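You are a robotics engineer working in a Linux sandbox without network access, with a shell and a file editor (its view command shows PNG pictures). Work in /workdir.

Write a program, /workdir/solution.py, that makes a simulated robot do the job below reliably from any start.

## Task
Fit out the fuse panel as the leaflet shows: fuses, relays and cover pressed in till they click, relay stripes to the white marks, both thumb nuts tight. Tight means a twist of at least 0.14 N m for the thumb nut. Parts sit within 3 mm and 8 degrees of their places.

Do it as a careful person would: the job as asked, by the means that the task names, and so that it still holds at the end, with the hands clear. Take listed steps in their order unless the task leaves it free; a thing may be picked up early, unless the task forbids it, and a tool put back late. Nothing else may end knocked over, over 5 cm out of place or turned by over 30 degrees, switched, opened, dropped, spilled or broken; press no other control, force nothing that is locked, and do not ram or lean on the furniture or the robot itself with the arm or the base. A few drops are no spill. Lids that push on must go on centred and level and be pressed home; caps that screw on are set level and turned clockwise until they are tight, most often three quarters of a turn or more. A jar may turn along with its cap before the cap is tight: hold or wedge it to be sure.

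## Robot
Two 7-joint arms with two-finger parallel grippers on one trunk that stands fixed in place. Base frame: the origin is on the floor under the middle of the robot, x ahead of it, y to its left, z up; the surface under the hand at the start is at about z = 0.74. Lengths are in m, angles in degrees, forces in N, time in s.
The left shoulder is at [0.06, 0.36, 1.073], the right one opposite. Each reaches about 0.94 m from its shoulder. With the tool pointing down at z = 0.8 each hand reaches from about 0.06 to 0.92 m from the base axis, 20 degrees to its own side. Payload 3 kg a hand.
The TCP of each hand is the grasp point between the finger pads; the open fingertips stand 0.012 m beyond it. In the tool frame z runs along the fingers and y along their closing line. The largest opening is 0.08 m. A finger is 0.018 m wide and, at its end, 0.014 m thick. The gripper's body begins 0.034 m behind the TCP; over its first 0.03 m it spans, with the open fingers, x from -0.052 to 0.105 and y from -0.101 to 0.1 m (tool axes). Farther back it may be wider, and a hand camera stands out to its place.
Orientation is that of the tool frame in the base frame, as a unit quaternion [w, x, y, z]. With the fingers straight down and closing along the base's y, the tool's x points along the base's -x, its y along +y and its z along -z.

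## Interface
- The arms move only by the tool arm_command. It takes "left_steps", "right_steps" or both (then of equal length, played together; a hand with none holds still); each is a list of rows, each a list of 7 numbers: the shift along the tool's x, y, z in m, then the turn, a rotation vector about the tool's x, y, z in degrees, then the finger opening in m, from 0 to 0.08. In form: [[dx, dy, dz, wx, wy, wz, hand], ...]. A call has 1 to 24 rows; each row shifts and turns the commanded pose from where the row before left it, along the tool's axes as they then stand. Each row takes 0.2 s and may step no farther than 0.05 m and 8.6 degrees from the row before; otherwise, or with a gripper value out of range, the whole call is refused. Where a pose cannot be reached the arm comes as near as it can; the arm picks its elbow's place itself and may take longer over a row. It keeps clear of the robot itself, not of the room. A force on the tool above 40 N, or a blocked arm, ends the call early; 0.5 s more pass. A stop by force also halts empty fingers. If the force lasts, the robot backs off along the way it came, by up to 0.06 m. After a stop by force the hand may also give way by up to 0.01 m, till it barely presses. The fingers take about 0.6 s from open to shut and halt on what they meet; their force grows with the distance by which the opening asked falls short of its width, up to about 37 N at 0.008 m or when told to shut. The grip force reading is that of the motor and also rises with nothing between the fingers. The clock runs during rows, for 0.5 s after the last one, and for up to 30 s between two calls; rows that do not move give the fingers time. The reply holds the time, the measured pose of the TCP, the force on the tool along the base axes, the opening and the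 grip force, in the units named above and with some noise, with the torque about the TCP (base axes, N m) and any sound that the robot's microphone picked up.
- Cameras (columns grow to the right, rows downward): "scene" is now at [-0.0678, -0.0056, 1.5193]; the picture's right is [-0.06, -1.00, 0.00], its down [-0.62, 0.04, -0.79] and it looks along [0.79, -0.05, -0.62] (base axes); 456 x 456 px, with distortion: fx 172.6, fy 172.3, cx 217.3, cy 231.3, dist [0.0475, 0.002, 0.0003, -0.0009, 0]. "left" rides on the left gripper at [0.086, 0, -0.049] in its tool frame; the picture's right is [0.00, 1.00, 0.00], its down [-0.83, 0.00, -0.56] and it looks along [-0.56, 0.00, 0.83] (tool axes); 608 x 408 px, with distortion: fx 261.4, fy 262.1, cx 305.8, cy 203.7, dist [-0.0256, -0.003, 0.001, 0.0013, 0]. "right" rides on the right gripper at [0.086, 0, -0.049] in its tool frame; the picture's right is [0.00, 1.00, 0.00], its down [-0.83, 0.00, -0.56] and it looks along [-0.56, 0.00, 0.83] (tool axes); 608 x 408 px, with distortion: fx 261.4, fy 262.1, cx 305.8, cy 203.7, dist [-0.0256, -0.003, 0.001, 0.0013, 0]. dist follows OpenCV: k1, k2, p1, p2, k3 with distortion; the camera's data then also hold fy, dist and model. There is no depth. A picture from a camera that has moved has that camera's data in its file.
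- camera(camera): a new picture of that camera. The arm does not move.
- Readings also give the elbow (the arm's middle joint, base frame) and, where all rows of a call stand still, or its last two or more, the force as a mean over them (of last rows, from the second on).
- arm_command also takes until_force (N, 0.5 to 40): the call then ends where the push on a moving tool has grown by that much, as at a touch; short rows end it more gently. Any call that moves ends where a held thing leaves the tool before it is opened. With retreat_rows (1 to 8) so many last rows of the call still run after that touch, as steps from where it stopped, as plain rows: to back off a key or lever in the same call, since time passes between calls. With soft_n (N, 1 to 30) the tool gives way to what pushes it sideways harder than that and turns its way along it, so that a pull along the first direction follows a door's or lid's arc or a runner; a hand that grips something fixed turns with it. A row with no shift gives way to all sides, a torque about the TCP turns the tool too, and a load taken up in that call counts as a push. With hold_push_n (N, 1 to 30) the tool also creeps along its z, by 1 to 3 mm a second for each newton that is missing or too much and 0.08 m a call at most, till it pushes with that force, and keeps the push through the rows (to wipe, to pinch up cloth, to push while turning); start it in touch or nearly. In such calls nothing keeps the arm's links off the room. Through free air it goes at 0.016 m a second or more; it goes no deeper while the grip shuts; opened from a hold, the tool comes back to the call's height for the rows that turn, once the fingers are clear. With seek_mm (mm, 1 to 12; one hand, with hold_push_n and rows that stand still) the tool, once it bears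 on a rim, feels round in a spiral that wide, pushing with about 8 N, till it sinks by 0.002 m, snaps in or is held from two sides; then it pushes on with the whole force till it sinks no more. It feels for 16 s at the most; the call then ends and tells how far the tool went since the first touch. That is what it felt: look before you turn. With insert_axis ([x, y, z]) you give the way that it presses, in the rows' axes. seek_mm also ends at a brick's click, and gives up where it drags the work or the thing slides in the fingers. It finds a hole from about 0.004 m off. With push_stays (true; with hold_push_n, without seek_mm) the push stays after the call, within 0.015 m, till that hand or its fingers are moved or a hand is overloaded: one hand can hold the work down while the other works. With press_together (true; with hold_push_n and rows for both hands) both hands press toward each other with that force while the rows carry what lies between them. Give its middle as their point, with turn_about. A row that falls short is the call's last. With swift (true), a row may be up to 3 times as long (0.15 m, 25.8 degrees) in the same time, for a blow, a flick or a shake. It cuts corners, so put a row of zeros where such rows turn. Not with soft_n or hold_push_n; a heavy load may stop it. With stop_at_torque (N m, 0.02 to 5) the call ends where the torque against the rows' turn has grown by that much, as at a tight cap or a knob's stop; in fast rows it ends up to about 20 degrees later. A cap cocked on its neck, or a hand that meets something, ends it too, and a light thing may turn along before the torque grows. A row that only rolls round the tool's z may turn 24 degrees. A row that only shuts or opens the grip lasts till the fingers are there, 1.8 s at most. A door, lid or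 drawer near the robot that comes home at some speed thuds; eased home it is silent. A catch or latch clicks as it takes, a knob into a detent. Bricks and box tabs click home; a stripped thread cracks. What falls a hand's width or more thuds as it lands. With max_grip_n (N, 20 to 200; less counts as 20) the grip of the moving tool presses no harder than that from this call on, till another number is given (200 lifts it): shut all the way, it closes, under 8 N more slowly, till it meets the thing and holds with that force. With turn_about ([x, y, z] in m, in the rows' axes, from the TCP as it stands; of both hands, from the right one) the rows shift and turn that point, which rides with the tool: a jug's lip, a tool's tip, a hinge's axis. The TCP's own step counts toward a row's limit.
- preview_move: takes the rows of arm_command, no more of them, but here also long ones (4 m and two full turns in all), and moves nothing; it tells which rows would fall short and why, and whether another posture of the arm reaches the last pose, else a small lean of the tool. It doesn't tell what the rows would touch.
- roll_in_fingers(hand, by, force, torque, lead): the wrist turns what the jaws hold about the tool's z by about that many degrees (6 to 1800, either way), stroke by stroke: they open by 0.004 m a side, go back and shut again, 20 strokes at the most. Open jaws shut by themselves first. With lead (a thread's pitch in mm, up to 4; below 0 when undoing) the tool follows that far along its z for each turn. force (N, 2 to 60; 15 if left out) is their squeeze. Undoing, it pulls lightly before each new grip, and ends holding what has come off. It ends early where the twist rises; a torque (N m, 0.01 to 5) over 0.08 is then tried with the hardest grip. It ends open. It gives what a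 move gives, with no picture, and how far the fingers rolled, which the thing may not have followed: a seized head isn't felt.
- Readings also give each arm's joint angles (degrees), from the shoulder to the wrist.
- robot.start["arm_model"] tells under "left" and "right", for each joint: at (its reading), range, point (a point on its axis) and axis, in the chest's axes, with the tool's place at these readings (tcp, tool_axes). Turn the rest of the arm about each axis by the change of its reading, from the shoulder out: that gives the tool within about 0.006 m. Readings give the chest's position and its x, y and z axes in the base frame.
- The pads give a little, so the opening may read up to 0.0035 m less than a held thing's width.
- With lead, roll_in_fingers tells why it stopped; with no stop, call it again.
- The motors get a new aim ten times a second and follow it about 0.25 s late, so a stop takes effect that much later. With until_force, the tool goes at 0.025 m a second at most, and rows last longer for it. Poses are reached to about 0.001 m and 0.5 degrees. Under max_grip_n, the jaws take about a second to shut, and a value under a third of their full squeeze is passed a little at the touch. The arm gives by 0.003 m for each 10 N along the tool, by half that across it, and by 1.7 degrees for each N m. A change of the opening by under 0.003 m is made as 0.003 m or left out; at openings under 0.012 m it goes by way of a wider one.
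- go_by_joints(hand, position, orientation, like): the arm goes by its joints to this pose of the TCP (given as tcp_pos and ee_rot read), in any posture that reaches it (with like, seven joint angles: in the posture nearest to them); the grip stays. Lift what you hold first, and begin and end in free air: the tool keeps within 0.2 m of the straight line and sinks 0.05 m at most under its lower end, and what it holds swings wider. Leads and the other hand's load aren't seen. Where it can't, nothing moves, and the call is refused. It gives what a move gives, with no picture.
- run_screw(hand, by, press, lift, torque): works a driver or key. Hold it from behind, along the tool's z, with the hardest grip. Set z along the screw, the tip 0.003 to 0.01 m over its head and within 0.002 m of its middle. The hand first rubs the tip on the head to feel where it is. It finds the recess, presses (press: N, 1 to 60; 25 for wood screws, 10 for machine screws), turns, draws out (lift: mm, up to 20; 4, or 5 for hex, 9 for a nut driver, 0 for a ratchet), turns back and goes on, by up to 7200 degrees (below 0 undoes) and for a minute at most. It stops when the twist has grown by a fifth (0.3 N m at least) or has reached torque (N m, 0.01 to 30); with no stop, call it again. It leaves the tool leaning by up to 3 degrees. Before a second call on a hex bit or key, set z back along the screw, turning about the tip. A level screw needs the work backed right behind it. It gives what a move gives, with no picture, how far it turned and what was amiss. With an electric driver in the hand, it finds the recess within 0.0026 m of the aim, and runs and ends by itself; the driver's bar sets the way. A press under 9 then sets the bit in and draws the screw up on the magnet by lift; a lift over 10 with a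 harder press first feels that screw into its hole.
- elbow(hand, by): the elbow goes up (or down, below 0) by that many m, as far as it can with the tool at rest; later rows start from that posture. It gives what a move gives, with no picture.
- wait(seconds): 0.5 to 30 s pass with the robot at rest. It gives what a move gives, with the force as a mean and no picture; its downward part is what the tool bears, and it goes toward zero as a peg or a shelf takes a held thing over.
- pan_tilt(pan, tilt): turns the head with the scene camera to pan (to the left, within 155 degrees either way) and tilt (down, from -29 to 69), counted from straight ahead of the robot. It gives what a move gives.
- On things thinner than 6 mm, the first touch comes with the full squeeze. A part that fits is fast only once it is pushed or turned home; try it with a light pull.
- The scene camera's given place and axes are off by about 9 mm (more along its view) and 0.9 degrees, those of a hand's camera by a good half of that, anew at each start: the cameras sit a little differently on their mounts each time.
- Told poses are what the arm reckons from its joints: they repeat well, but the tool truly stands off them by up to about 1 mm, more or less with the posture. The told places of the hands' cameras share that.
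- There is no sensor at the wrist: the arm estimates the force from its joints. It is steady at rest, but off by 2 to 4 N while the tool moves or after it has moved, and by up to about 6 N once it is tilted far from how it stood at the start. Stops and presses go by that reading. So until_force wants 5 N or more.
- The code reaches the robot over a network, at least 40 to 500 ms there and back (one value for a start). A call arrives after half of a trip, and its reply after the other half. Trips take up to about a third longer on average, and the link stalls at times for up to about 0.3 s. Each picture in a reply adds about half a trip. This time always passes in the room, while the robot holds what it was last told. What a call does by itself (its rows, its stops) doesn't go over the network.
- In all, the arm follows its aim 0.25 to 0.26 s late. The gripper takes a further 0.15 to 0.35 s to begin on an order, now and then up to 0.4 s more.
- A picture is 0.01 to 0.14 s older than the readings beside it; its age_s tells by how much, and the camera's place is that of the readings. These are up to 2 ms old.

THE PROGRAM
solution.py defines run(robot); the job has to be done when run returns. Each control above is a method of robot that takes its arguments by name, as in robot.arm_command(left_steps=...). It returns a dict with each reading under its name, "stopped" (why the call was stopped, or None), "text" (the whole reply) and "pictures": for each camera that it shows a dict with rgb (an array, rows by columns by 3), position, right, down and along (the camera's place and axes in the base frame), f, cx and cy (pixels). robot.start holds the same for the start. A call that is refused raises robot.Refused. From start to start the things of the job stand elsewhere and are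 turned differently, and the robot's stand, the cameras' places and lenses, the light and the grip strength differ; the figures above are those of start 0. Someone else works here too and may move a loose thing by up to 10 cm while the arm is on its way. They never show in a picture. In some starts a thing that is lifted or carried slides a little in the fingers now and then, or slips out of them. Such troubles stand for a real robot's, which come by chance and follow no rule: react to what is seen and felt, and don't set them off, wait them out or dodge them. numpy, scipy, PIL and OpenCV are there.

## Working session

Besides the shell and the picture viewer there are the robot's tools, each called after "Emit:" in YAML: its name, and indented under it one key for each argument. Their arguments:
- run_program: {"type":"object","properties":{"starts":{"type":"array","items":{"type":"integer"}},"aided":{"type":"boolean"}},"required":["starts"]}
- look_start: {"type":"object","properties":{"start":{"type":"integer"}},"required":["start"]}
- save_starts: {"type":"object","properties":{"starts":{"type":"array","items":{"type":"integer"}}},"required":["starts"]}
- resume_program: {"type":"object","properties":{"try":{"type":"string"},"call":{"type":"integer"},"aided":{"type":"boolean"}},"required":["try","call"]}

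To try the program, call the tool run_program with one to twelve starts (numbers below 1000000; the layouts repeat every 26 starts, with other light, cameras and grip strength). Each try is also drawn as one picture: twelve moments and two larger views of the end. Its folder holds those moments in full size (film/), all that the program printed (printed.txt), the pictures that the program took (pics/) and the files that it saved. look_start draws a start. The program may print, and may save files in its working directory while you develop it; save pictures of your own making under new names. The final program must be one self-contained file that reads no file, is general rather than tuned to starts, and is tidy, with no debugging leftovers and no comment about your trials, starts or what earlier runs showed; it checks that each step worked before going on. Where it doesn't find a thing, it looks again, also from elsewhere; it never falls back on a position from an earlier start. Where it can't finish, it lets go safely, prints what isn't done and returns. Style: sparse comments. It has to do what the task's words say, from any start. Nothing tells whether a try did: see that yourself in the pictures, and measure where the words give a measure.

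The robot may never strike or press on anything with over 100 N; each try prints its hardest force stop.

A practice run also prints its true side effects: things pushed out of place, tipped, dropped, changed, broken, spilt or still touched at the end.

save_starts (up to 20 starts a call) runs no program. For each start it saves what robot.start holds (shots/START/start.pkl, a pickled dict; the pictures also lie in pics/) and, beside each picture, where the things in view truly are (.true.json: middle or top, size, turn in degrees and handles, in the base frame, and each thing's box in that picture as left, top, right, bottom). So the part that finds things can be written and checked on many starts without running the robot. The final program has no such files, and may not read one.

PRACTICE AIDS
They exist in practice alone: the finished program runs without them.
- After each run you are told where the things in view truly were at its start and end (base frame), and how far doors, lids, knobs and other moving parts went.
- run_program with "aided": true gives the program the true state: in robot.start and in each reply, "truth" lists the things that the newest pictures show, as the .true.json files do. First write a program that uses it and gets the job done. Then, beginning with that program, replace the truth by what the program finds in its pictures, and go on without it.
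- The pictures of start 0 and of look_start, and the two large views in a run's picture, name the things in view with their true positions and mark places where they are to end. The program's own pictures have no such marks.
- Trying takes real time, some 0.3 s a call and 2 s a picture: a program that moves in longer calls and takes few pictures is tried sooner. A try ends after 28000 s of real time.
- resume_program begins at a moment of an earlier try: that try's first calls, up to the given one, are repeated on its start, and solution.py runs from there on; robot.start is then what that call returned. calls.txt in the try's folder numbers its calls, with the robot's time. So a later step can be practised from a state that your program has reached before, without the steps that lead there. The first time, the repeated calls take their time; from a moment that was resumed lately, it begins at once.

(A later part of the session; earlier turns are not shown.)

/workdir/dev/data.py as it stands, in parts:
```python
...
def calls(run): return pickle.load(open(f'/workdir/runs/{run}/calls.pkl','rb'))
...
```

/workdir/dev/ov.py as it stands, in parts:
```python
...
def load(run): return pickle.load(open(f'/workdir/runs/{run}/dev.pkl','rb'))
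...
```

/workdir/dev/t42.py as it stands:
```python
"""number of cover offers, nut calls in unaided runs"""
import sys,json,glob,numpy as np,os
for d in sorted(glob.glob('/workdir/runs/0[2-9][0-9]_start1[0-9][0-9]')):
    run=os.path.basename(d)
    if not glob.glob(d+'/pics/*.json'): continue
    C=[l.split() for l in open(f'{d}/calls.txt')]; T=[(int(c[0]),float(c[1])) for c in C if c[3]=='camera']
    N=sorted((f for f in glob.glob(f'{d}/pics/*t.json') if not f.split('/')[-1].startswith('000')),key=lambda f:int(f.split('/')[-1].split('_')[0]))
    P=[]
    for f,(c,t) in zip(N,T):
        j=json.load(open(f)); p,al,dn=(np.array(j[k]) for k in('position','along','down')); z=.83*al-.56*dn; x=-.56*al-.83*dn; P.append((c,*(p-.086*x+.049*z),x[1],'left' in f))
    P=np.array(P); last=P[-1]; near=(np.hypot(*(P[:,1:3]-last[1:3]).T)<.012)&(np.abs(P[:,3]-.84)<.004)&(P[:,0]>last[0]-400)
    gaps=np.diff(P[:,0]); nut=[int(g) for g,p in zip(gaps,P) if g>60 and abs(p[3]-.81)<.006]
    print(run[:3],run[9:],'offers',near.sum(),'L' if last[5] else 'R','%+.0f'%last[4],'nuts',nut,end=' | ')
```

View /workdir/tmp/s.png

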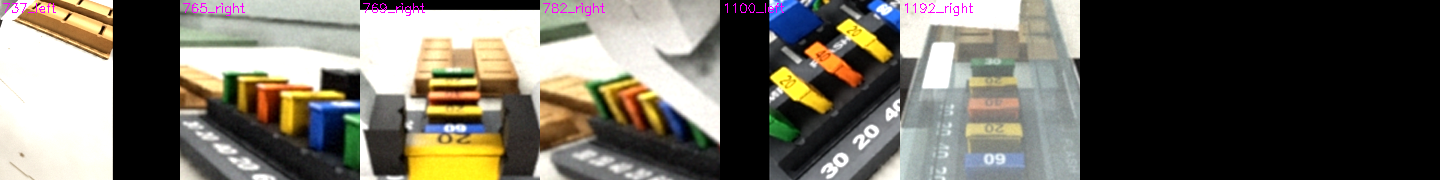

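Emit:
run_program:
  starts: [166,167,168,169,170,171,172,174,175]

```text
start 166: the program ran to its end; ended at 2286 s after 1205 calls; force stops 0; side effects: none; picture: runs/044_start166/film.png
truly, at the start (base frame, m): copper link middle [0.512, -0.129, 0.755], turned 17.0 degrees; green fuse middle [0.564, 0.159, 0.744], turned -29.0 degrees; yellow fuse middle [0.93, 0.259, 0.744], turned -10.0 degrees; orange fuse middle [0.47, 0.215, 0.744], turned 39.0 degrees; yellow fuse middle [0.866, 0.221, 0.744], turned -44.0 degrees; blue fuse middle [0.726, 0.156, 0.744], turned 163.0 degrees; green fuse middle [0.613, 0.391, 0.744], turned 73.0 degrees; red fuse middle [0.79, 0.183, 0.744], turned 127.0 degrees; yellow fuse middle [0.539, 0.276, 0.744], turned 98.0 degrees; black relay middle [0.641, -0.271, 0.753], turned 77.0 degrees; blue relay middle [0.63, -0.33, 0.753], turned 49.0 degrees; black relay middle [0.856, -0.223, 0.753], turned -114.0 degrees; brown relay middle [0.699, -0.376, 0.753], turned -31.0 degrees; thumb nut middle [0.856, -0.455, 0.746], turned 91.0 degrees; thumb nut middle [0.545, -0.251, 0.746], turned -10.0 degrees; fuse cover middle [0.795, 0.318, 0.76], turned -87.0 degrees
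truly, at the end (base frame, m): copper link middle [0.716, -0.117, 0.77], turned -90.0 degrees; green fuse middle [0.68, -0.008, 0.779], turned -90.0 degrees; yellow fuse middle [0.681, 0.036, 0.779], turned 90.0 degrees; orange fuse middle [0.68, 0.058, 0.778], turned 90.0 degrees; yellow fuse middle [0.681, -0.052, 0.779], turned -90.0 degrees; blue fuse middle [0.681, 0.014, 0.779], turned 90.0 degrees; green fuse middle [0.681, 0.102, 0.779], turned 90.0 degrees; red fuse middle [0.681, -0.03, 0.779], turned 90.0 degrees; yellow fuse middle [0.681, 0.08, 0.779], turned 90.0 degrees; black relay middle [0.758, 0.103, 0.778], turned -90.0 degrees; blue relay middle [0.758, 0.053, 0.778], turned -90.0 degrees; black relay middle [0.758, 0.003, 0.778], turned -90.0 degrees; brown relay middle [0.758, -0.047, 0.778], turned -90.0 degrees; thumb nut middle [0.741, -0.117, 0.778], turned -108.0 degrees; thumb nut middle [0.689, -0.117, 0.778], turned 117.0 degrees; fuse cover middle [0.68, 0.025, 0.781], turned -90.0 degrees
The panel is fitted out.

start 167: the program ran to its end; ended at 2128 s after 1100 calls; force stops 0; side effects: none; picture: runs/044_start167/film.png
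truly, at the start (base frame, m): copper link middle [0.483, -0.113, 0.755], turned -9.0 degrees; green fuse middle [0.538, 0.095, 0.744], turned 52.0 degrees; yellow fuse middle [0.728, 0.257, 0.744], turned 167.0 degrees; orange fuse middle [0.666, 0.209, 0.744], turned -78.0 degrees; yellow fuse middle [0.842, 0.23, 0.744], turned 176.0 degrees; blue fuse middle [0.423, 0.37, 0.744], turned 141.0 degrees; green fuse middle [0.505, 0.159, 0.744], turned -136.0 degrees; red fuse middle [0.532, 0.333, 0.744], turned -31.0 degrees; yellow fuse middle [0.823, 0.329, 0.744], turned -140.0 degrees; black relay middle [0.59, -0.17, 0.753], turned 68.0 degrees; blue relay middle [0.798, -0.352, 0.753], turned 108.0 degrees; black relay middle [0.576, -0.32, 0.753], turned -78.0 degrees; brown relay middle [0.789, -0.054, 0.753], turned -70.0 degrees; thumb nut middle [0.486, 0.043, 0.746], turned 161.0 degrees; thumb nut middle [0.771, -0.125, 0.746], turned 60.0 degrees; fuse cover middle [0.598, 0.502, 0.76], turned -177.0 degrees
truly, at the end (base frame, m): copper link middle [0.665, -0.066, 0.77], turned -90.0 degrees; green fuse middle [0.631, 0.152, 0.779], turned 90.0 degrees; yellow fuse middle [0.631, -0.002, 0.778], turned -90.0 degrees; orange fuse middle [0.631, 0.108, 0.778], turned 90.0 degrees; yellow fuse middle [0.631, 0.13, 0.779], turned 90.0 degrees; blue fuse middle [0.631, 0.064, 0.779], turned 90.0 degrees; green fuse middle [0.631, 0.042, 0.779], turned 90.0 degrees; red fuse middle [0.631, 0.02, 0.779], turned 90.0 degrees; yellow fuse middle [0.631, 0.086, 0.778], turned 90.0 degrees; black relay middle [0.708, 0.053, 0.778], turned -90.0 degrees; blue relay middle [0.708, 0.103, 0.778], turned -90.0 degrees; black relay middle [0.708, 0.153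, 0.778], turned -90.0 degrees; brown relay middle [0.708, 0.003, 0.778], turned -90.0 degrees; thumb nut middle [0.639, -0.067, 0.778], turned -85.0 degrees; thumb nut middle [0.691, -0.067, 0.778], turned -154.0 degrees; fuse cover middle [0.63, 0.075, 0.781], turned 90.0 degrees
The panel is fitted out.

start 168: the program ran to its end; ended at 2901 s after 1282 calls; force stops 0; side effects: none; picture: runs/044_start168/film.png
truly, at the start (base frame, m): copper link middle [0.522, -0.188, 0.755], turned 19.0 degrees; green fuse middle [0.81, 0.016, 0.749], turned -101.0 degrees; yellow fuse middle [0.806, 0.073, 0.744], turned -95.0 degrees; orange fuse middle [0.552, 0.163, 0.744], turned -95.0 degrees; yellow fuse middle [0.559, -0.016, 0.744], turned 59.0 degrees; blue fuse middle [0.602, 0.045, 0.744], turned 114.0 degrees; green fuse middle [0.87, 0.207, 0.744], turned 23.0 degrees; red fuse middle [0.656, 0.42, 0.744], turned 71.0 degrees; yellow fuse middle [0.794, 0.167, 0.744], turned -24.0 degrees; black relay middle [0.702, -0.37, 0.753], turned 119.0 degrees; blue relay middle [0.816, -0.27, 0.753], turned 115.0 degrees; black relay middle [0.841, -0.403, 0.753], turned 123.0 degrees; brown relay middle [0.596, -0.113, 0.753], turned -79.0 degrees; thumb nut middle [0.695, -0.481, 0.746], turned 175.0 degrees; thumb nut middle [0.532, -0.301, 0.746], turned 173.0 degrees; fuse cover middle [0.84, 0.343, 0.76], turned 77.0 degrees
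truly, at the end (base frame, m): copper link middle [0.716, -0.117, 0.77], turned -90.0 degrees; green fuse middle [0.681, 0.102, 0.778], turned 90.0 degrees; yellow fuse middle [0.681, -0.052, 0.779], turned 90.0 degrees; orange fuse middle [0.681, 0.058, 0.778], turned -90.0 degrees; yellow fuse middle [0.681, 0.08, 0.779], turned 90.0 degrees; blue fuse middle [0.681, 0.014, 0.779], turned -90.0 degrees; green fuse middle [0.681, -0.008, 0.779], turned -90.0 degrees; red fuse middle [0.681, -0.03, 0.779], turned 90.0 degrees; yellow fuse middle [0.681, 0.036, 0.779], turned 90.0 degrees; black relay middle [0.758, 0.003, 0.778], turned -90.0 degrees; blue relay middle [0.758, 0.053, 0.778], turned -90.0 degrees; black relay middle [0.758, 0.103, 0.778], turned -90.0 degrees; brown relay middle [0.758, -0.047, 0.778], turned -90.0 degrees; thumb nut middle [0.689, -0.117, 0.778], turned -21.0 degrees; thumb nut middle [0.741, -0.117, 0.778], turned -119.0 degrees; fuse cover middle [0.68, 0.025, 0.781], turned -90.0 degrees
The panel is fitted out.

start 169: the program ran to its end; ended at 2432 s after 1208 calls; force stops 0; side effects: none; picture: runs/044_start169/film.png
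truly, at the start (base frame, m): copper link middle [0.486, -0.152, 0.755], turned 16.0 degrees; green fuse middle [0.814, 0.124, 0.744], turned -92.0 degrees; yellow fuse middle [0.769, 0.188, 0.744], turned 33.0 degrees; orange fuse middle [0.628, 0.178, 0.744], turned -137.0 degrees; yellow fuse middle [0.441, 0.264, 0.744], turned 169.0 degrees; blue fuse middle [0.442, 0.339, 0.744], turned 167.0 degrees; green fuse middle [0.804, 0.254, 0.744], turned 169.0 degrees; red fuse middle [0.832, 0.171, 0.744], turned -27.0 degrees; yellow fuse middle [0.794, 0.024, 0.748], turned -5.0 degrees; black relay middle [0.812, -0.102, 0.753], turned -20.0 degrees; blue relay middle [0.592, -0.213, 0.753], turned -105.0 degrees; black relay middle [0.501, -0.416, 0.753], turned -43.0 degrees; brown relay middle [0.802, -0.06, 0.758], turned 81.0 degrees; thumb nut middle [0.79, -0.154, 0.746], turned 90.0 degrees; thumb nut middle [0.695, -0.179, 0.746], turned 35.0 degrees; fuse cover middle [0.871, 0.393, 0.76], turned 110.0 degrees
truly, at the end (base frame, m): copper link middle [0.665, -0.116, 0.77], turned -90.0 degrees; green fuse middle [0.631, -0.008, 0.779], turned -90.0 degrees; yellow fuse middle [0.63, 0.036, 0.779], turned 90.0 degrees; orange fuse middle [0.631, 0.058, 0.778], turned 90.0 degrees; yellow fuse middle [0.631, 0.08, 0.779], turned 90.0 degrees; blue fuse middle [0.631, 0.014, 0.779], turned 90.0 degrees; green fuse middle [0.631, 0.102, 0.779], turned 90.0 degrees; red fuse middle [0.63, -0.03, 0.779], turned 90.0 degrees; yellow fuse middle [0.631, -0.052, 0.779], turned 90.0 degrees; black relay middle [0.708, 0.003, 0.778], turned -90.0 degrees; blue relay middle [0.708, 0.053, 0.778], turned -90.0 degrees; black relay middle [0.708, 0.103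, 0.778], turned -90.0 degrees; brown relay middle [0.708, -0.047, 0.778], turned -90.0 degrees; thumb nut middle [0.639, -0.117, 0.778], turned -101.0 degrees; thumb nut middle [0.691, -0.117, 0.778], turned 176.0 degrees; fuse cover middle [0.63, 0.025, 0.781], turned 90.0 degrees
The panel is fitted out.

start 170: the program ran to its end; ended at 2430 s after 1405 calls; force stops 1, the hardest at 40 N; side effects: none; picture: runs/044_start170/film.png
truly, at the start (base frame, m): copper link middle [0.587, -0.322, 0.755], turned -16.0 degrees; green fuse middle [0.458, 0.167, 0.744], turned 164.0 degrees; yellow fuse middle [0.519, 0.335, 0.744], turned -61.0 degrees; orange fuse middle [0.482, 0.06, 0.744], turned 91.0 degrees; yellow fuse middle [0.55, 0.201, 0.744], turned 32.0 degrees; blue fuse middle [0.688, 0.12, 0.744], turned -100.0 degrees; green fuse middle [0.533, 0.091, 0.744], turned -167.0 degrees; red fuse middle [0.744, 0.33, 0.744], turned -130.0 degrees; yellow fuse middle [0.503, -0.07, 0.744], turned -9.0 degrees; black relay middle [0.765, -0.052, 0.757], turned 175.0 degrees; blue relay middle [0.805, -0.413, 0.753], turned -123.0 degrees; black relay middle [0.787, -0.266, 0.753], turned 51.0 degrees; brown relay middle [0.552, -0.042, 0.753], turned 92.0 degrees; thumb nut middle [0.586, -0.464, 0.746], turned 127.0 degrees; thumb nut middle [0.437, -0.276, 0.746], turned 165.0 degrees; fuse cover middle [0.852, 0.309, 0.76], turned -96.0 degrees
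truly, at the end (base frame, m): copper link middle [0.666, -0.167, 0.77], turned -90.0 degrees; green fuse middle [0.631, -0.058, 0.778], turned 90.0 degrees; yellow fuse middle [0.631, 0.03, 0.778], turned 90.0 degrees; orange fuse middle [0.631, 0.008, 0.779], turned 90.0 degrees; yellow fuse middle [0.631, -0.102, 0.779], turned 90.0 degrees; blue fuse middle [0.631, -0.036, 0.779], turned -90.0 degrees; green fuse middle [0.631, 0.052, 0.779], turned 90.0 degrees; red fuse middle [0.631, -0.08, 0.779], turned 90.0 degrees; yellow fuse middle [0.631, -0.014, 0.779], turned -90.0 degrees; black relay middle [0.708, -0.047, 0.778], turned -90.0 degrees; blue relay middle [0.708, 0.003, 0.778], turned -90.0 degrees; black relay middle [0.708, 0.053, 0.778], turned -90.0 degrees; brown relay middle [0.708, -0.097, 0.778], turned -90.0 degrees; thumb nut middle [0.691, -0.167, 0.778], turned -125.0 degrees; thumb nut middle [0.639, -0.167, 0.778], turned -94.0 degrees; fuse cover middle [0.63, -0.025, 0.781], turned -90.0 degrees
The panel is fitted out.

start 171: the program ran to its end; ended at 1948 s after 1230 calls; force stops 0; side effects: none; picture: runs/044_start171/film.png
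truly, at the start (base frame, m): copper link middle [0.514, -0.133, 0.755], turned 34.0 degrees; green fuse middle [0.596, 0.261, 0.746], turned -163.0 degrees; yellow fuse middle [0.53, 0.329, 0.744], turned -26.0 degrees; orange fuse middle [0.525, 0.156, 0.744], turned 54.0 degrees; yellow fuse middle [0.76, 0.26, 0.744], turned 97.0 degrees; blue fuse middle [0.449, 0.276, 0.744], turned -100.0 degrees; green fuse middle [0.773, 0.123, 0.748], turned -177.0 degrees; red fuse middle [0.671, 0.208, 0.744], turned 87.0 degrees; yellow fuse middle [0.8, -0.044, 0.744], turned 99.0 degrees; black relay middle [0.847, -0.226, 0.753], turned 18.0 degrees; blue relay middle [0.628, -0.223, 0.755], turned -180.0 degrees; black relay middle [0.864, -0.297, 0.753], turned 89.0 degrees; brown relay middle [0.731, -0.322, 0.753], turned 133.0 degrees; thumb nut middle [0.546, 0.029, 0.746], turned -36.0 degrees; thumb nut middle [0.722, -0.123, 0.746], turned 144.0 degrees; fuse cover middle [0.874, 0.356, 0.76], turned 49.0 degrees
truly, at the end (base frame, m): copper link middle [0.665, -0.066, 0.77], turned -90.0 degrees; green fuse middle [0.631, 0.042, 0.779], turned 90.0 degrees; orange fuse middle [0.631, 0.108, 0.779], turned 90.0 degrees; yellow fuse middle [0.631, 0.086, 0.779], turned 90.0 degrees; blue fuse middle [0.631, 0.064, 0.779], turned 90.0 degrees; red fuse middle [0.631, 0.02, 0.778], turned 90.0 degrees; yellow fuse middle [0.63, -0.002, 0.779], turned 90.0 degrees; black relay middle [0.708, 0.053, 0.778], turned -90.0 degrees; blue relay middle [0.708, 0.103, 0.778], turned -90.0 degrees; black relay middle [0.708, 0.153, 0.778], turned -90.0 degrees; brown relay middle [0.708, 0.003, 0.778], turned -90.0 degrees; thumb nut middle [0.639, -0.067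, 0.778], turned 31.0 degrees; thumb nut middle [0.691, -0.067, 0.778], turned -174.0 degrees; fuse cover middle [0.63, 0.075, 0.781], turned 90.0 degrees; fuse holder middle [0.656, 0.331, 0.749], turned -78.0 degrees; link rest middle [0.514, -0.133, 0.747], turned -56.0 degrees
The panel is fitted out.

start 172: the program ran to its end; ended at 1904 s after 1076 calls; force stops 0; side effects: none; picture: runs/044_start172/film.png
truly, at the start (base frame, m): copper link middle [0.512, -0.206, 0.755], turned 13.0 degrees; green fuse middle [0.49, 0.398, 0.744], turned 146.0 degrees; yellow fuse middle [0.761, 0.234, 0.744], turned 7.0 degrees; orange fuse middle [0.697, 0.413, 0.744], turned 18.0 degrees; yellow fuse middle [0.514, 0.003, 0.744], turned 16.0 degrees; blue fuse middle [0.824, 0.069, 0.744], turned -163.0 degrees; green fuse middle [0.564, 0.064, 0.744], turned 74.0 degrees; red fuse middle [0.455, 0.147, 0.744], turned 71.0 degrees; yellow fuse middle [0.801, -0.09, 0.744], turned -54.0 degrees; black relay middle [0.621, -0.471, 0.753], turned 132.0 degrees; blue relay middle [0.781, -0.156, 0.753], turned -83.0 degrees; black relay middle [0.795, -0.006, 0.758], turned -24.0 degrees; brown relay middle [0.472, -0.055, 0.753], turned 46.0 degrees; thumb nut middle [0.608, -0.197, 0.746], turned -21.0 degrees; thumb nut middle [0.583, -0.259, 0.746], turned 149.0 degrees; fuse cover middle [0.859, 0.386, 0.76], turned -124.0 degrees
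truly, at the end (base frame, m): copper link middle [0.666, -0.117, 0.77], turned -89.0 degrees; green fuse middle [0.631, 0.102, 0.778], turned 90.0 degrees; yellow fuse middle [0.631, 0.08, 0.779], turned 90.0 degrees; orange fuse middle [0.631, 0.058, 0.779], turned 90.0 degrees; yellow fuse middle [0.631, 0.036, 0.779], turned 90.0 degrees; blue fuse middle [0.631, 0.014, 0.779], turned -90.0 degrees; green fuse middle [0.631, -0.008, 0.779], turned -90.0 degrees; red fuse middle [0.631, -0.03, 0.779], turned 90.0 degrees; yellow fuse middle [0.631, -0.052, 0.779], turned -90.0 degrees; black relay middle [0.708, 0.103, 0.778], turned -90.0 degrees; blue relay middle [0.708, 0.053, 0.778], turned -90.0 degrees; black relay middle [0.708, 0.003, 0.778], turned -90.0 degrees; brown relay middle [0.708, -0.047, 0.778], turned -90.0 degrees; thumb nut middle [0.639, -0.117, 0.778], turned 71.0 degrees; thumb nut middle [0.691, -0.117, 0.778], turned -79.0 degrees; fuse cover middle [0.63, 0.025, 0.781], turned 90.0 degrees
The panel is fitted out.

start 174: the program ran to its end; ended at 1926 s after 1103 calls; force stops 0; side effects: none; picture: runs/044_start174/film.png
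truly, at the start (base frame, m): copper link middle [0.6, -0.134, 0.755], turned -3.0 degrees; green fuse middle [0.48, 0.232, 0.744], turned -78.0 degrees; yellow fuse middle [0.399, 0.197, 0.744], turned 112.0 degrees; orange fuse middle [0.524, 0.451, 0.744], turned -126.0 degrees; yellow fuse middle [0.503, 0.291, 0.744], turned -60.0 degrees; blue fuse middle [0.692, 0.516, 0.744], turned 50.0 degrees; green fuse middle [0.838, 0.126, 0.744], turned 97.0 degrees; red fuse middle [0.763, 0.302, 0.744], turned 180.0 degrees; yellow fuse middle [0.643, 0.281, 0.744], turned 122.0 degrees; black relay middle [0.843, -0.153, 0.753], turned 88.0 degrees; blue relay middle [0.821, -0.053, 0.753], turned -94.0 degrees; black relay middle [0.425, -0.084, 0.753], turned -128.0 degrees; brown relay middle [0.519, 0.076, 0.753], turned 180.0 degrees; thumb nut middle [0.783, -0.261, 0.746], turned -9.0 degrees; thumb nut middle [0.843, -0.209, 0.746], turned -149.0 degrees; fuse cover middle [0.854, 0.458, 0.76], turned -58.0 degrees
truly, at the end (base frame, m): copper link middle [0.666, -0.017, 0.77], turned -90.0 degrees; green fuse middle [0.63, 0.202, 0.779], turned 90.0 degrees; yellow fuse middle [0.631, 0.136, 0.779], turned 90.0 degrees; orange fuse middle [0.631, 0.158, 0.778], turned 90.0 degrees; yellow fuse middle [0.631, 0.18, 0.778], turned 90.0 degrees; blue fuse middle [0.631, 0.114, 0.778], turned 90.0 degrees; green fuse middle [0.63, 0.092, 0.779], turned -90.0 degrees; red fuse middle [0.631, 0.07, 0.779], turned 90.0 degrees; yellow fuse middle [0.631, 0.048, 0.779], turned 90.0 degrees; black relay middle [0.708, 0.103, 0.778], turned -90.0 degrees; blue relay middle [0.708, 0.153, 0.778], turned -90.0 degrees; black relay middle [0.708, 0.203,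 0.778], turned -90.0 degrees; brown relay middle [0.708, 0.053, 0.778], turned -90.0 degrees; thumb nut middle [0.639, -0.017, 0.778], turned 140.0 degrees; thumb nut middle [0.691, -0.017, 0.778], turned -28.0 degrees; fuse cover middle [0.63, 0.125, 0.781], turned -90.0 degrees
The panel is fitted out.

start 175: the program ran to its end; ended at 1999 s after 1093 calls; force stops 0; side effects: none; picture: runs/044_start175/film.png
truly, at the start (base frame, m): copper link middle [0.569, -0.235, 0.755], turned -12.0 degrees; green fuse middle [0.762, -0.02, 0.748], turned -160.0 degrees; yellow fuse middle [0.688, 0.187, 0.745], turned -31.0 degrees; orange fuse middle [0.606, 0.429, 0.744], turned -76.0 degrees; yellow fuse middle [0.79, 0.201, 0.744], turned 18.0 degrees; blue fuse middle [0.673, 0.413, 0.744], turned 52.0 degrees; green fuse middle [0.537, 0.166, 0.744], turned -108.0 degrees; red fuse middle [0.743, 0.443, 0.744], turned 167.0 degrees; yellow fuse middle [0.413, 0.288, 0.744], turned -45.0 degrees; black relay middle [0.493, -0.067, 0.753], turned -155.0 degrees; blue relay middle [0.849, -0.271, 0.753], turned 172.0 degrees; black relay middle [0.469, -0.38, 0.753], turned -93.0 degrees; brown relay middle [0.82, -0.351, 0.753], turned 4.0 degrees; thumb nut middle [0.794, -0.276, 0.746], turned 56.0 degrees; thumb nut middle [0.503, -0.008, 0.746], turned 150.0 degrees; fuse cover middle [0.847, 0.295, 0.76], turned 156.0 degrees
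truly, at the end (base frame, m): copper link middle [0.665, -0.116, 0.77], turned -90.0 degrees; green fuse middle [0.631, -0.008, 0.778], turned 90.0 degrees; yellow fuse middle [0.631, -0.052, 0.778], turned 90.0 degrees; orange fuse middle [0.631, 0.058, 0.778], turned 90.0 degrees; yellow fuse middle [0.631, 0.036, 0.778], turned -90.0 degrees; blue fuse middle [0.631, 0.014, 0.778], turned 90.0 degrees; green fuse middle [0.631, 0.102, 0.778], turned -90.0 degrees; red fuse middle [0.631, -0.03, 0.779], turned 90.0 degrees; yellow fuse middle [0.631, 0.08, 0.779], turned 90.0 degrees; black relay middle [0.708, 0.003, 0.778], turned -90.0 degrees; blue relay middle [0.708, 0.053, 0.778], turned -90.0 degrees; black relay middle [0.708, 0.103, 0.778], turned -90.0 degrees; brown relay middle [0.708, -0.047, 0.778], turned -90.0 degrees; thumb nut middle [0.691, -0.117, 0.778], turned -162.0 degrees; thumb nut middle [0.639, -0.117, 0.778], turned -93.0 degrees; fuse cover middle [0.63, 0.025, 0.781], turned 90.0 degrees
The panel is fitted out.
```

```bash
cd /workdir; dev/py dev/slot.py 044_start171 0.631 0.135 0.785 800 1500 0.055; dev/py dev/t42.py | tr '|' '\n' | grep 044; head -20 runs/044_start170/calls.txt; awk '{ $1="";$2="";$3=""; print}' runs/04[34]_*/calls.txt | sort | uniq -c | sort -rn | head -20; cat dev/cams.py; cat dev/pm.py
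```

```text
8
 044 166 offers 1 L +1 nuts [83, 85] 
 044 167 offers 1 L +1 nuts [96, 85] 
 044 168 offers 1 L +1 nuts [84, 86] 
 044 169 offers 0 L +1 nuts [82, 92] 
 044 170 offers 0 L +1 nuts [90, 87] 
 044 171 offers 1 R -1 nuts [88, 90] 
 044 172 offers 1 L +1 nuts [83, 87] 
 044 174 offers 1 L +1 nuts [92, 88] 
 044 175 offers 1 L +1 nuts [90, 85] 
1 0.8 s arm_command
2 1.6 s arm_command
3 3.7 s go_by_joints
4 5.0 s go_by_joints
5 5.9 s arm_command
6 6.0 s camera
7 8.3 s go_by_joints
8 9.9 s arm_command
9 10.0 s camera
10 12.4 s go_by_joints
11 13.3 s arm_command
12 13.4 s camera
13 16.5 s go_by_joints
14 19.2 s go_by_joints
15 20.8 s arm_command
16 20.9 s camera
17 23.2 s go_by_joints
18 24.8 s arm_command
19 24.9 s camera
20 27.3 s go_by_joints
  15263    arm_command
   3396    go_by_joints
   2360    camera
"""cams.py run [from]: where the pictures of an unaided run were taken"""
import sys,json,glob,numpy as np
run=sys.argv[1]; a=int(sys.argv[2]) if sys.argv[2:] else 0
C=[l.split() for l in open(f'/workdir/runs/{run}/calls.txt')]; T=[(int(c[0]),float(c[1])) for c in C if c[3]=='camera']
N=sorted((f for f in glob.glob(f'/workdir/runs/{run}/pics/*t.json') if not f.split('/')[-1].startswith('000')),key=lambda f:int(f.split('/')[-1].split('_')[0]))
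out=[]
for f,(c,t) in zip(N,T):
    j=json.load(open(f)); p,al,dn=(np.array(j[k]) for k in('position','along','down'))
    z=.83*al-.56*dn; x=-.56*al-.83*dn; tcp=p-.086*x+.049*z
    n=f.split('/')[-1][:-5]
    if int(n.split('_')[0])>=a: out.append(f"{n[:-3] if 'left' in n else n[:-4]}@{c}/{t:.0f}s {tcp[0]:.2f},{tcp[1]:.2f},{tcp[2]:.3f}")
print(' | '.join(out))
"""pm.py run n...: montage of an unaided run's pictures"""
import sys,glob,cv2,numpy as np,os
run=sys.argv[1]; ims=[]; W=int(os.environ.get('W',400)); crop=float(os.environ.get('CROP',1))
for n in sys.argv[2:]:
    f=glob.glob(f'/workdir/runs/{run}/pics/{int(n):03d}_*t.png')[0]; im=cv2.imread(f)[::-1,::-1]; h,w=im.shape[:2]; a,b=int(h*(1-crop)/2),int(w*(1-crop)/2)
    im=cv2.resize(im[a:h-a,b:w-b],(W,W*h//w),interpolation=cv2.INTER_CUBIC); cv2.putText(im,n,(3,14),0,.5,(255,0,255),1); ims.append(im)
c=1600//W
while len(ims)%c: ims.append(0*ims[0])
cv2.imwrite('/workdir/tmp/o.png',np.vstack([np.hstack(ims[i:i+c]) for i in range(0,len(ims),c)]))
```

View /workdir/tmp/s.png

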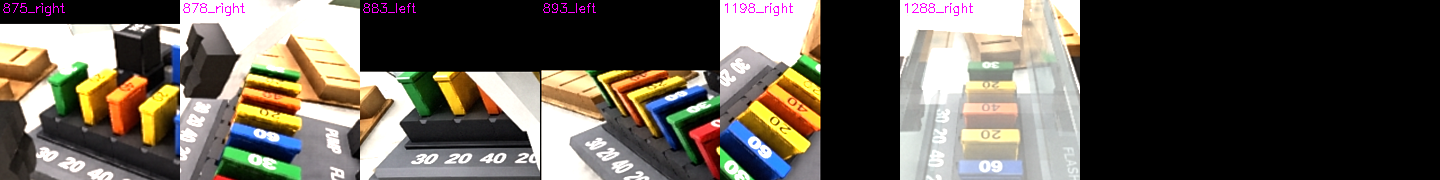

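```bash
cd /workdir; dev/py dev/cams.py 044_start171 | cut -c1-5200; dev/py dev/slot.py 044_start171 0.65 0.333 0.755 0 900 0.12
```

```text
007_l@6/5s 0.52,0.14,1.013 | 010_l@9/8s 0.60,0.42,1.013 | 014_l@12/11s 0.76,0.27,0.984 | 019_r@16/17s 0.52,-0.14,1.014 | 022_r@19/19s 0.60,-0.42,1.014 | 026_r@22/22s 0.76,-0.27,0.985 | 031_l@26/29s 0.69,0.12,0.916 | 034_l@29/32s 0.65,0.02,0.953 | 038_l@32/36s 0.60,0.02,0.916 | 043_r@36/42s 0.69,-0.04,0.916 | 046_r@39/45s 0.65,0.05,0.954 | 050_r@42/50s 0.60,0.05,0.916 | 054_r@45/83s 0.85,-0.28,0.841 | 057_r@48/87s 0.85,-0.31,0.845 | 062_r@52/93s 0.85,-0.30,0.818 | 077_r@64/111s 0.79,-0.26,0.908 | 081_r@67/115s 0.83,-0.35,0.922 | 084_r@70/121s 0.78,-0.28,0.845 | 088_r@73/125s 0.75,-0.27,0.840 | 093_r@77/134s 0.77,-0.27,0.808 | 110_r@88/151s 0.48,-0.00,0.928 | 123_l@99/171s 0.48,0.03,0.919 | 130_l@104/184s 0.71,0.15,0.824 | 143_r@115/200s 0.60,-0.24,0.843 | 146_r@118/204s 0.63,-0.24,0.848 | 151_r@122/215s 0.62,-0.22,0.809 | 167_r@133/235s 0.48,0.00,0.870 | 178_l@143/252s 0.48,0.02,0.878 | 183_l@147/259s 0.71,0.10,0.825 | 195_r@158/276s 0.83,-0.26,0.840 | 198_r@161/280s 0.83,-0.22,0.845 | 203_r@165/287s 0.84,-0.23,0.805 | 220_r@181/309s 0.47,-0.01,0.847 | 223_r@184/312s 0.44,-0.03,0.843 | 228_r@188/319s 0.45,-0.00,0.799 | 240_r@198/334s 0.48,-0.00,0.871 | 250_l@208/352s 0.48,0.02,0.886 | 255_l@212/358s 0.71,0.05,0.826 | 261_l@218/365s 0.71,0.05,0.803 | 270_r@226/378s 0.70,-0.33,0.840 | 273_r@229/382s 0.73,-0.34,0.845 | 277_r@233/389s 0.73,-0.32,0.799 | 287_r@242/403s 0.48,-0.00,0.870 | 298_l@252/420s 0.48,0.02,0.886 | 302_l@256/427s 0.71,0.00,0.827 | 313_l@266/440s 0.77,0.14,0.848 | 316_l@269/444s 0.75,0.12,0.844 | 320_l@273/460s 0.79,0.14,0.803 | 337_l@289/482s 0.56,0.26,0.840 | 341_l@292/486s 0.59,0.28,0.844 | 345_l@296/492s 0.59,0.27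,0.804 | 361_l@311/513s 0.43,0.03,0.839 | 364_l@314/516s 0.46,0.01,0.844 | 368_l@318/524s 0.44,0.00,0.799 | 380_l@328/539s 0.48,0.00,0.869 | 390_r@338/557s 0.48,-0.03,0.880 | 394_r@342/564s 0.63,0.15,0.827 | 406_l@353/580s 0.51,0.33,0.843 | 409_l@356/585s 0.53,0.34,0.842 | 413_l@360/590s 0.53,0.33,0.799 | 423_l@369/602s 0.48,0.00,0.870 | 433_r@379/620s 0.48,-0.03,0.880 | 437_r@383/627s 0.63,0.13,0.828 | 449_l@394/643s 0.51,0.16,0.842 | 452_l@397/648s 0.53,0.18,0.837 | 456_l@401/652s 0.52,0.15,0.798 | 473_r@417/678s 0.44,-0.03,0.833 | 476_r@420/682s 0.47,-0.01,0.838 | 481_l@425/690s 0.45,0.00,0.798 | 493_l@435/705s 0.48,-0.00,0.870 | 503_r@445/723s 0.48,-0.02,0.881 | 507_r@449/729s 0.63,0.11,0.826 | 519_l@460/746s 0.73,0.25,0.837 | 522_l@463/750s 0.76,0.27,0.842 | 527_l@468/758s 0.76,0.26,0.803 | 537_l@478/771s 0.48,0.00,0.870 | 548_r@488/788s 0.48,-0.03,0.878 | 552_r@492/795s 0.63,0.09,0.827 | 563_l@503/811s 0.45,0.29,0.842 | 566_l@506/815s 0.48,0.29,0.837 | 571_l@510/825s 0.45,0.27,0.798 | 588_l@522/843s 0.48,0.00,0.869 | 598_r@532/861s 0.48,-0.02,0.879 | 603_r@536/868s 0.63,0.06,0.828 | 613_r@546/881s 0.47,0.09,0.839 | 616_r@549/885s 0.45,0.07,0.833 | 621_l@554/893s 0.45,0.10,0.798 | 632_l@564/907s 0.48,0.00,0.869 | 643_r@574/924s 0.48,-0.02,0.880 | 647_r@578/931s 0.63,0.04,0.825 | 658_l@589/947s 0.64,0.22,0.837 | 661_l@592/950s 0.67,0.21,0.843 | 665_l@596/956s 0.67,0.21,0.798 | 676_l@606/968s 0.48,-0.00,0.870 | 686_r@616/986s 0.48,-0.03,0.880 | 690_r@620/993s 0.63,0.02,0.827 | 700_r@630/1006s 0.80,-0.08,0.832 | 703_r@633/1010s 0.79,-0.05,0.836 | 708_r@637/1021s 0.80,-0.06,0.802 | 724_r@653/1045s 0.44,-0.02,0.834 | 727_r@656/1049s 0.47,-0.01,0.838 | 732_l@661/1057s 0.45,0.00,0.797 | 743_l@671/1072s 0.48,0.00,0.870 | 754_r@681/1090s 0.48,-0.02,0.880 | 758_r@685/1096s 0.63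,-0.00,0.825 | 768_r@695/1110s 0.52,-0.15,0.847 | 771_r@698/1114s 0.50,-0.13,0.848 | 851_r@776/1240s 0.51,-0.13,0.808 | 862_r@786/1255s 0.67,-0.07,0.805 | 875_r@799/1271s 0.54,0.02,0.841 | 878_r@802/1275s 0.56,0.00,0.837 | 883_l@807/1284s 0.55,0.03,0.799 | 893_l@817/1298s 0.64,-0.07,0.810 | 983_r@905/1446s 0.70,-0.14,0.836 | 986_r@908/1450s 0.73,-0.13,0.841 | 990_r@912/1455s 0.72,-0.12,0.800 | 1001_r@922/1470s 0.69,-0.07,0.811 | 1092_l@1012/1620s 0.82,0.38,0.920 | 1095_l@1015/1624s 0.83,0.28,0.905 | 1176_l@1094/1757s 0.88,0.36,0.811 | 1195_r@1113/1789s 0.42,-0.02,0.916 | 1198_r@1116/1793s 0.52,-0.02,0.901 | 1278_r@1194/1922s 0.44,0.00,0.812 | 1288_r@1204/1936s 0.63,0.05,0.840
32
```

View /workdir/tmp/s.png

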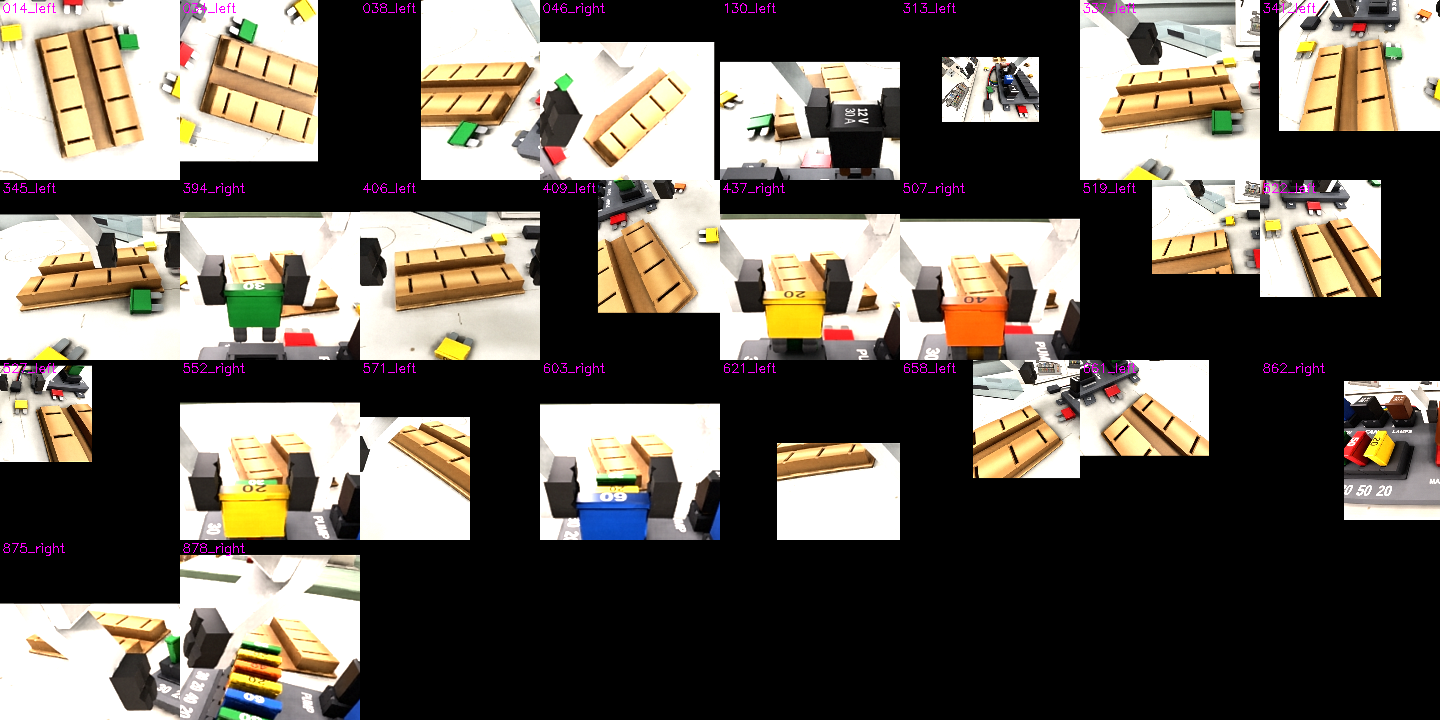

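```bash
cd /workdir; cat > dev/t44.py <<'E'
"""compact story of unaided runs from where their pictures were taken"""
import sys,json,glob,os,numpy as np
for d in sorted(glob.glob('/workdir/runs/04[34]_start*')):
    C=[l.split() for l in open(f'{d}/calls.txt')]; T=[(int(c[0]),float(c[1])) for c in C if c[3]=='camera']
    N=sorted((f for f in glob.glob(f'{d}/pics/*t.json') if not f.split('/')[-1].startswith('000')),key=lambda f:int(f.split('/')[-1].split('_')[0]))
    P=[]
    for f,(c,t) in zip(N,T):
        j=json.load(open(f)); p,al,dn=(np.array(j[k]) for k in('position','along','down')); z=.83*al-.56*dn; x=-.56*al-.83*dn
        P.append((int(f.split('/')[-1].split('_')[0]),c,*(p-.086*x+.049*z)))
    s=''; far=[]
    for i,(n,c,x,y,z) in enumerate(P[12:],12):
        if abs(x-.48)<.012 and abs(y)<.04 and z>.86: k='H'
        elif z>.95: k='W'
        elif z>.875: k='F'; far.append(n)
        elif z>.8315: k='i'
        elif z>.82: k='O'
        else: k='p'
        s+=k
    s=s.replace('iipHHO','#')
    print(os.path.basename(d),s,far)
E
dev/py dev/t44.py
```

```text
043_start156 #piip#p#piip#######p#iip#iippiippiippFFpi [1007, 1010]
043_start157 iip##iip#piip#iOpHHOOipHHOiippOOpiOpHHOOipHHO##OipiOpHHO#iippiippiippFFpi [1085, 1088]
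043_start158 OiiipOip#piipHH###iOpHHOFFiipFFiiOiOpHHOOipFFOipHHOppOip#iipiOpFFOipHHO#iOpHHOiOpHHOiipppiippiippFFpFFpi [387, 390, 414, 417, 509, 513, 681, 684, 1195, 1198, 1300, 1303]
043_start159 iipii#p#piip#p#piipiip##p##iOpHHOiOpHHOiip##iippiOppOippFFpi [1045, 1048]
043_start160 iip###piip#iOpOip##iipFFOipHHOiip#iipFF##iOpHHO#iippiipFFiipiippHipHHpFFpii [468, 471, 603, 607, 910, 913, 1171, 1174]
043_start161 iipiip#iipiipFF#pp##iip###OOpiip###FFiip##iippiippiipiippFFpi [195, 198, 698, 701, 1171, 1174]
043_start162 iip###p#piipiiiip##iipFFiiiiiipFFiip###iOpHHOO#iipiOpHHOiippiippiippFFpi [424, 427, 470, 473, 1111, 1114]
043_start164 iipHpppiiOiii##iHpHHO####iOpOipHHOiip#p#iip#pOpOpOpOppppFFiHHO#piippiippiippFFpi [765, 768, 1172, 1175]
043_start165 #piip#p#piiO#p#####iiFFpiiFFpii#iip##iippiippiippFFpi [551, 554, 573, 576, 1100, 1104]
044_start166 ##piip####iipFF#iipFFiiiipiiFFpiiFFFFpiip#iip####iippiippiipiippFFpi [397, 400, 465, 468, 519, 522, 538, 541, 545, 548, 1171, 1174]
044_start167 #p##piip#p#iip#iip####iipHFF##iippiippiippFFpi [646, 650, 1067, 1070]
044_start168 OOiiiipiiiip#iip#p#p#pOOp#Oipiiiipii###iip##iOpHHOiOpHHOiippiippiippFFpFFpi [1150, 1153, 1240, 1243]
044_start169 OOp#pp#iip#iipFF#OOpHHOOOpHHOOOpOOpHHOOOpOOOOpHHOOOpHHO#OOOOpOOpHHOiOpOOpHHOiippiippppiippiippFFOi [291, 294, 1170, 1173]
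044_start170 iip#p#iiOFFiiOiiO#p#####iip####iippWWWWWWWWWWWWFWFFWFiipFFiippiiWWWWWWWWWWFWFFWFiipiipHHpFFpFFFFOiiiiii [209, 212, 875, 881, 885, 891, 915, 918, 1072, 1078, 1082, 1088, 1234, 1237, 1331, 1334, 1337, 1340]
044_start171 iipFF##iip#p#iipiip##iip#####iip#iippiippiippFFpFFpi [77, 81, 1092, 1095, 1195, 1198]
044_start172 ##iip#p#p####iip#iip##iipiipFF#iippiippiippFFpi [669, 672, 1036, 1039]
044_start174 #iip#piip#p####iip##iip###iippiippiipiippFFpi [1067, 1070]
044_start175 iip##p#p#piOpHHOOipOipHHOOipHHOOipiipFF#OipHHO#OipHFF##iippiippiippFFpi [482, 486, 639, 642, 1052, 1055]
```

```bash
cd /workdir; dev/py dev/cams.py 044_start170 780; echo; dev/py dev/cams.py 043_start164 660 | cut -c1-1200; echo;  dev/py dev/cams.py 043_start164 50 | cut -c1-900
```

```text
809_r@743/1264s 0.59,-0.32,0.808 | 820_r@753/1280s 0.67,-0.17,0.805 | 835_l@768/1302s 0.39,0.14,0.973 | 838_l@771/1305s 0.47,0.43,0.992 | 841_l@774/1309s 0.75,0.44,0.970 | 844_l@777/1312s 0.52,0.14,1.013 | 847_l@780/1316s 0.60,0.42,1.014 | 850_l@783/1319s 0.76,0.26,0.985 | 854_r@787/1325s 0.39,-0.15,0.975 | 857_r@790/1328s 0.46,-0.43,0.994 | 860_r@793/1332s 0.74,-0.44,0.971 | 863_r@796/1336s 0.51,-0.14,1.016 | 868_r@800/1340s 0.59,-0.42,1.018 | 871_r@803/1343s 0.76,-0.27,0.989 | 875_l@807/1350s 0.69,0.02,0.917 | 878_l@810/1353s 0.65,-0.07,0.953 | 881_l@813/1358s 0.60,-0.07,0.918 | 885_r@817/1365s 0.70,-0.14,0.916 | 888_r@820/1368s 0.66,-0.04,0.957 | 891_r@823/1373s 0.59,-0.04,0.916 | 894_r@826/1401s 0.58,-0.45,0.845 | 897_r@829/1405s 0.58,-0.48,0.845 | 902_r@833/1411s 0.59,-0.46,0.800 | 915_r@846/1428s 0.53,-0.47,0.927 | 918_r@849/1432s 0.62,-0.52,0.927 | 921_r@852/1439s 0.48,-0.28,0.839 | 924_r@855/1443s 0.44,-0.30,0.846 | 928_r@859/1448s 0.44,-0.28,0.799 | 938_r@869/1464s 0.64,-0.17,0.810 | 1030_r@959/1621s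 0.44,-0.29,0.845 | 1033_r@962/1626s 0.48,-0.27,0.839 | 1039_l@968/1636s 0.40,0.29,0.995 | 1042_l@971/1640s 0.64,0.52,0.992 | 1045_l@974/1644s 0.52,0.14,1.014 | 1048_l@977/1647s 0.60,0.42,1.014 | 1051_l@980/1650s 0.76,0.26,0.985 | 1056_r@984/1656s 0.40,-0.30,0.999 | 1059_r@987/1660s 0.64,-0.51,0.994 | 1062_r@990/1665s 0.51,-0.14,1.017 | 1065_r@993/1667s 0.59,-0.42,1.016 | 1068_r@996/1671s 0.76,-0.27,0.989 | 1072_l@1000/1678s 0.69,0.02,0.918 | 1075_l@1003/1681s 0.65,-0.07,0.953 | 1078_l@1006/1686s 0.60,-0.07,0.918 | 1082_r@1010/1693s 0.70,-0.14,0.917 | 1085_r@1013/1696s 0.66,-0.04,0.958 | 1088_r@1016/1701s 0.59,-0.04,0.915 | 1091_r@1019/1728s 0.59,-0.41,0.841 | 1094_r@1022/1733s 0.59,-0.45,0.842 | 1099_r@1026/1767s 0.60,-0.43,0.799 | 1114_r@1041/1789s 0.46,-0.02,0.850 | 1117_r@1044/1794s 0.50,-0.02,0.844 | 1122_l@1049/1832s 0.47,-0.01,0.798 | 1131_l@1058/1846s 0.48,-0.00,0.935 | 1142_r@1068/1862s 0.48,-0.02,0.934 | 1146_r@1072/1875s 0.69,-0.17,0.811 | 1234_l@1159/2032s 0.78,0.35,0.905 | 1237_l@1162/2036s 0.83,0.27,0.919 | 1319_l@1242/2184s 0.85,0.33,0.811 | 1331_l@1254/2205s 0.70,0.15,0.913 | 1334_l@1257/2209s 0.80,0.15,0.927 | 1337_l@1260/2214s 0.80,0.24,0.911 | 1340_l@1263/2218s 0.74,0.15,0.926 | 1421_l@1343/2363s 0.80,0.17,0.825 | 1431_l@1353/2379s 0.63,-0.00,0.846 | 1438_l@1360/2386s 0.63,-0.01,0.846 | 1445_l@1367/2392s 0.63,-0.00,0.846 | 1452_l@1374/2399s 0.63,-0.00,0.845 | 1459_l@1381/2407s 0.63,-0.00,0.846 | 1467_l@1388/2416s 0.63,-0.01,0.850

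661_r@605/1110s 0.47,-0.07,0.849 | 666_r@609/1118s 0.45,-0.06,0.799 | 675_r@618/1133s 0.48,-0.00,0.870 | 685_l@628/1153s 0.48,0.02,0.879 | 689_l@632/1161s 0.63,-0.08,0.825 | 695_l@638/1169s 0.63,-0.08,0.809 | 698_l@641/1172s 0.63,-0.08,0.828 | 705_l@647/1180s 0.63,-0.08,0.807 | 709_l@651/1185s 0.63,-0.08,0.826 | 715_l@657/1193s 0.63,-0.08,0.807 | 719_l@661/1197s 0.63,-0.08,0.824 | 725_l@667/1205s 0.63,-0.08,0.806 | 729_l@671/1209s 0.63,-0.08,0.824 | 735_l@677/1218s 0.63,-0.09,0.801 | 739_l@681/1222s 0.63,-0.09,0.817 | 745_l@687/1231s 0.63,-0.09,0.787 | 749_l@690/1236s 0.63,-0.09,0.787 | 765_r@706/1264s 0.64,-0.10,0.885 | 768_r@709/1269s 0.62,-0.09,0.884 | 773_l@714/1284s 0.63,-0.08,0.833 | 782_l@723/1298s 0.48,0.00,0.869 | 793_r@733/1318s 0.48,-0.02,0.879 | 797_r@737/1325s 0.63,-0.08,0.827 | 807_r@747/1340s 0.47,0.01,0.850 | 810_r@750/1346s 0.45,0.02,0.850 | 814_r@754/1351s 0.46,0.02,0.799 | 823_r@763/1367s 0.48,-0.00,0.870 | 834_l@773/1387s 0.48,0.02,0.879 | 838_l@777/1395s 0.63,-0.10,0.825 | 844_l@783/1404s 0.63,-0.11,0.799 | 852_r@791/1419s 0.57,-0.28,0.859 | 855_r@794/1424s 0.58,-0.30,0.860 | 937_r@874/1579s 0.58,-0.28,0.807 | 947_r@884/1596s 0.66,-0.17,0.804 | 961_r@897/1615s 

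051_r@42/63s 0.60,-0.04,0.916 | 055_r@45/96s 0.49,-0.39,0.857 | 059_r@48/102s 0.50,-0.41,0.857 | 064_r@52/109s 0.49,-0.40,0.799 | 075_r@61/122s 0.48,-0.00,0.870 | 080_r@65/131s 0.71,0.04,0.811 | 087_r@71/139s 0.71,0.04,0.785 | 090_r@74/144s 0.71,0.04,0.784 | 104_l@85/164s 0.68,0.06,0.869 | 107_l@88/169s 0.71,0.06,0.874 | 112_l@92/179s 0.72,0.05,0.831 | 118_l@97/188s 0.69,0.06,0.863 | 121_l@100/193s 0.72,0.06,0.869 | 127_r@105/207s 0.71,0.05,0.840 | 144_r@120/233s 0.81,-0.24,0.857 | 149_r@124/240s 0.82,-0.26,0.856 | 155_r@129/250s 0.80,-0.24,0.807 | 165_r@138/266s 0.48,-0.00,0.872 | 176_l@148/287s 0.48,0.03,0.879 | 180_l@152/295s 0.71,0.05,0.825 | 193_r@163/313s 0.49,-0.17,0.857 | 196_r@166/318s 0.51,-0.17,0.857 | 200_r@170/325s 0.51,-0.17,0.808 | 210_r@179/339s 0.48,-0.00,0.870 | 221_l@189/359s 0.48,0.02,0.880 | 226_l@193/367s 0.71,0.00,0.825 | 237_r@204/386s 0.46,0.01,0.860 | 241_r@207/
```

```bash
cd /workdir; CROP=0.8 dev/py dev/pm.py 044_start170 902 915 918 1030 1091 1099 1234 1319 1331 1334 1337 1340 1421 1431 1459 1467; cp tmp/o.png tmp/o1.png; CROP=0.7 dev/py dev/pm.py 043_start164 64 75 80 87 104 127 689 695 705 725 739 745 765 773 797 844; cp tmp/o.png tmp/o2.png
```

```text
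(no output)
```

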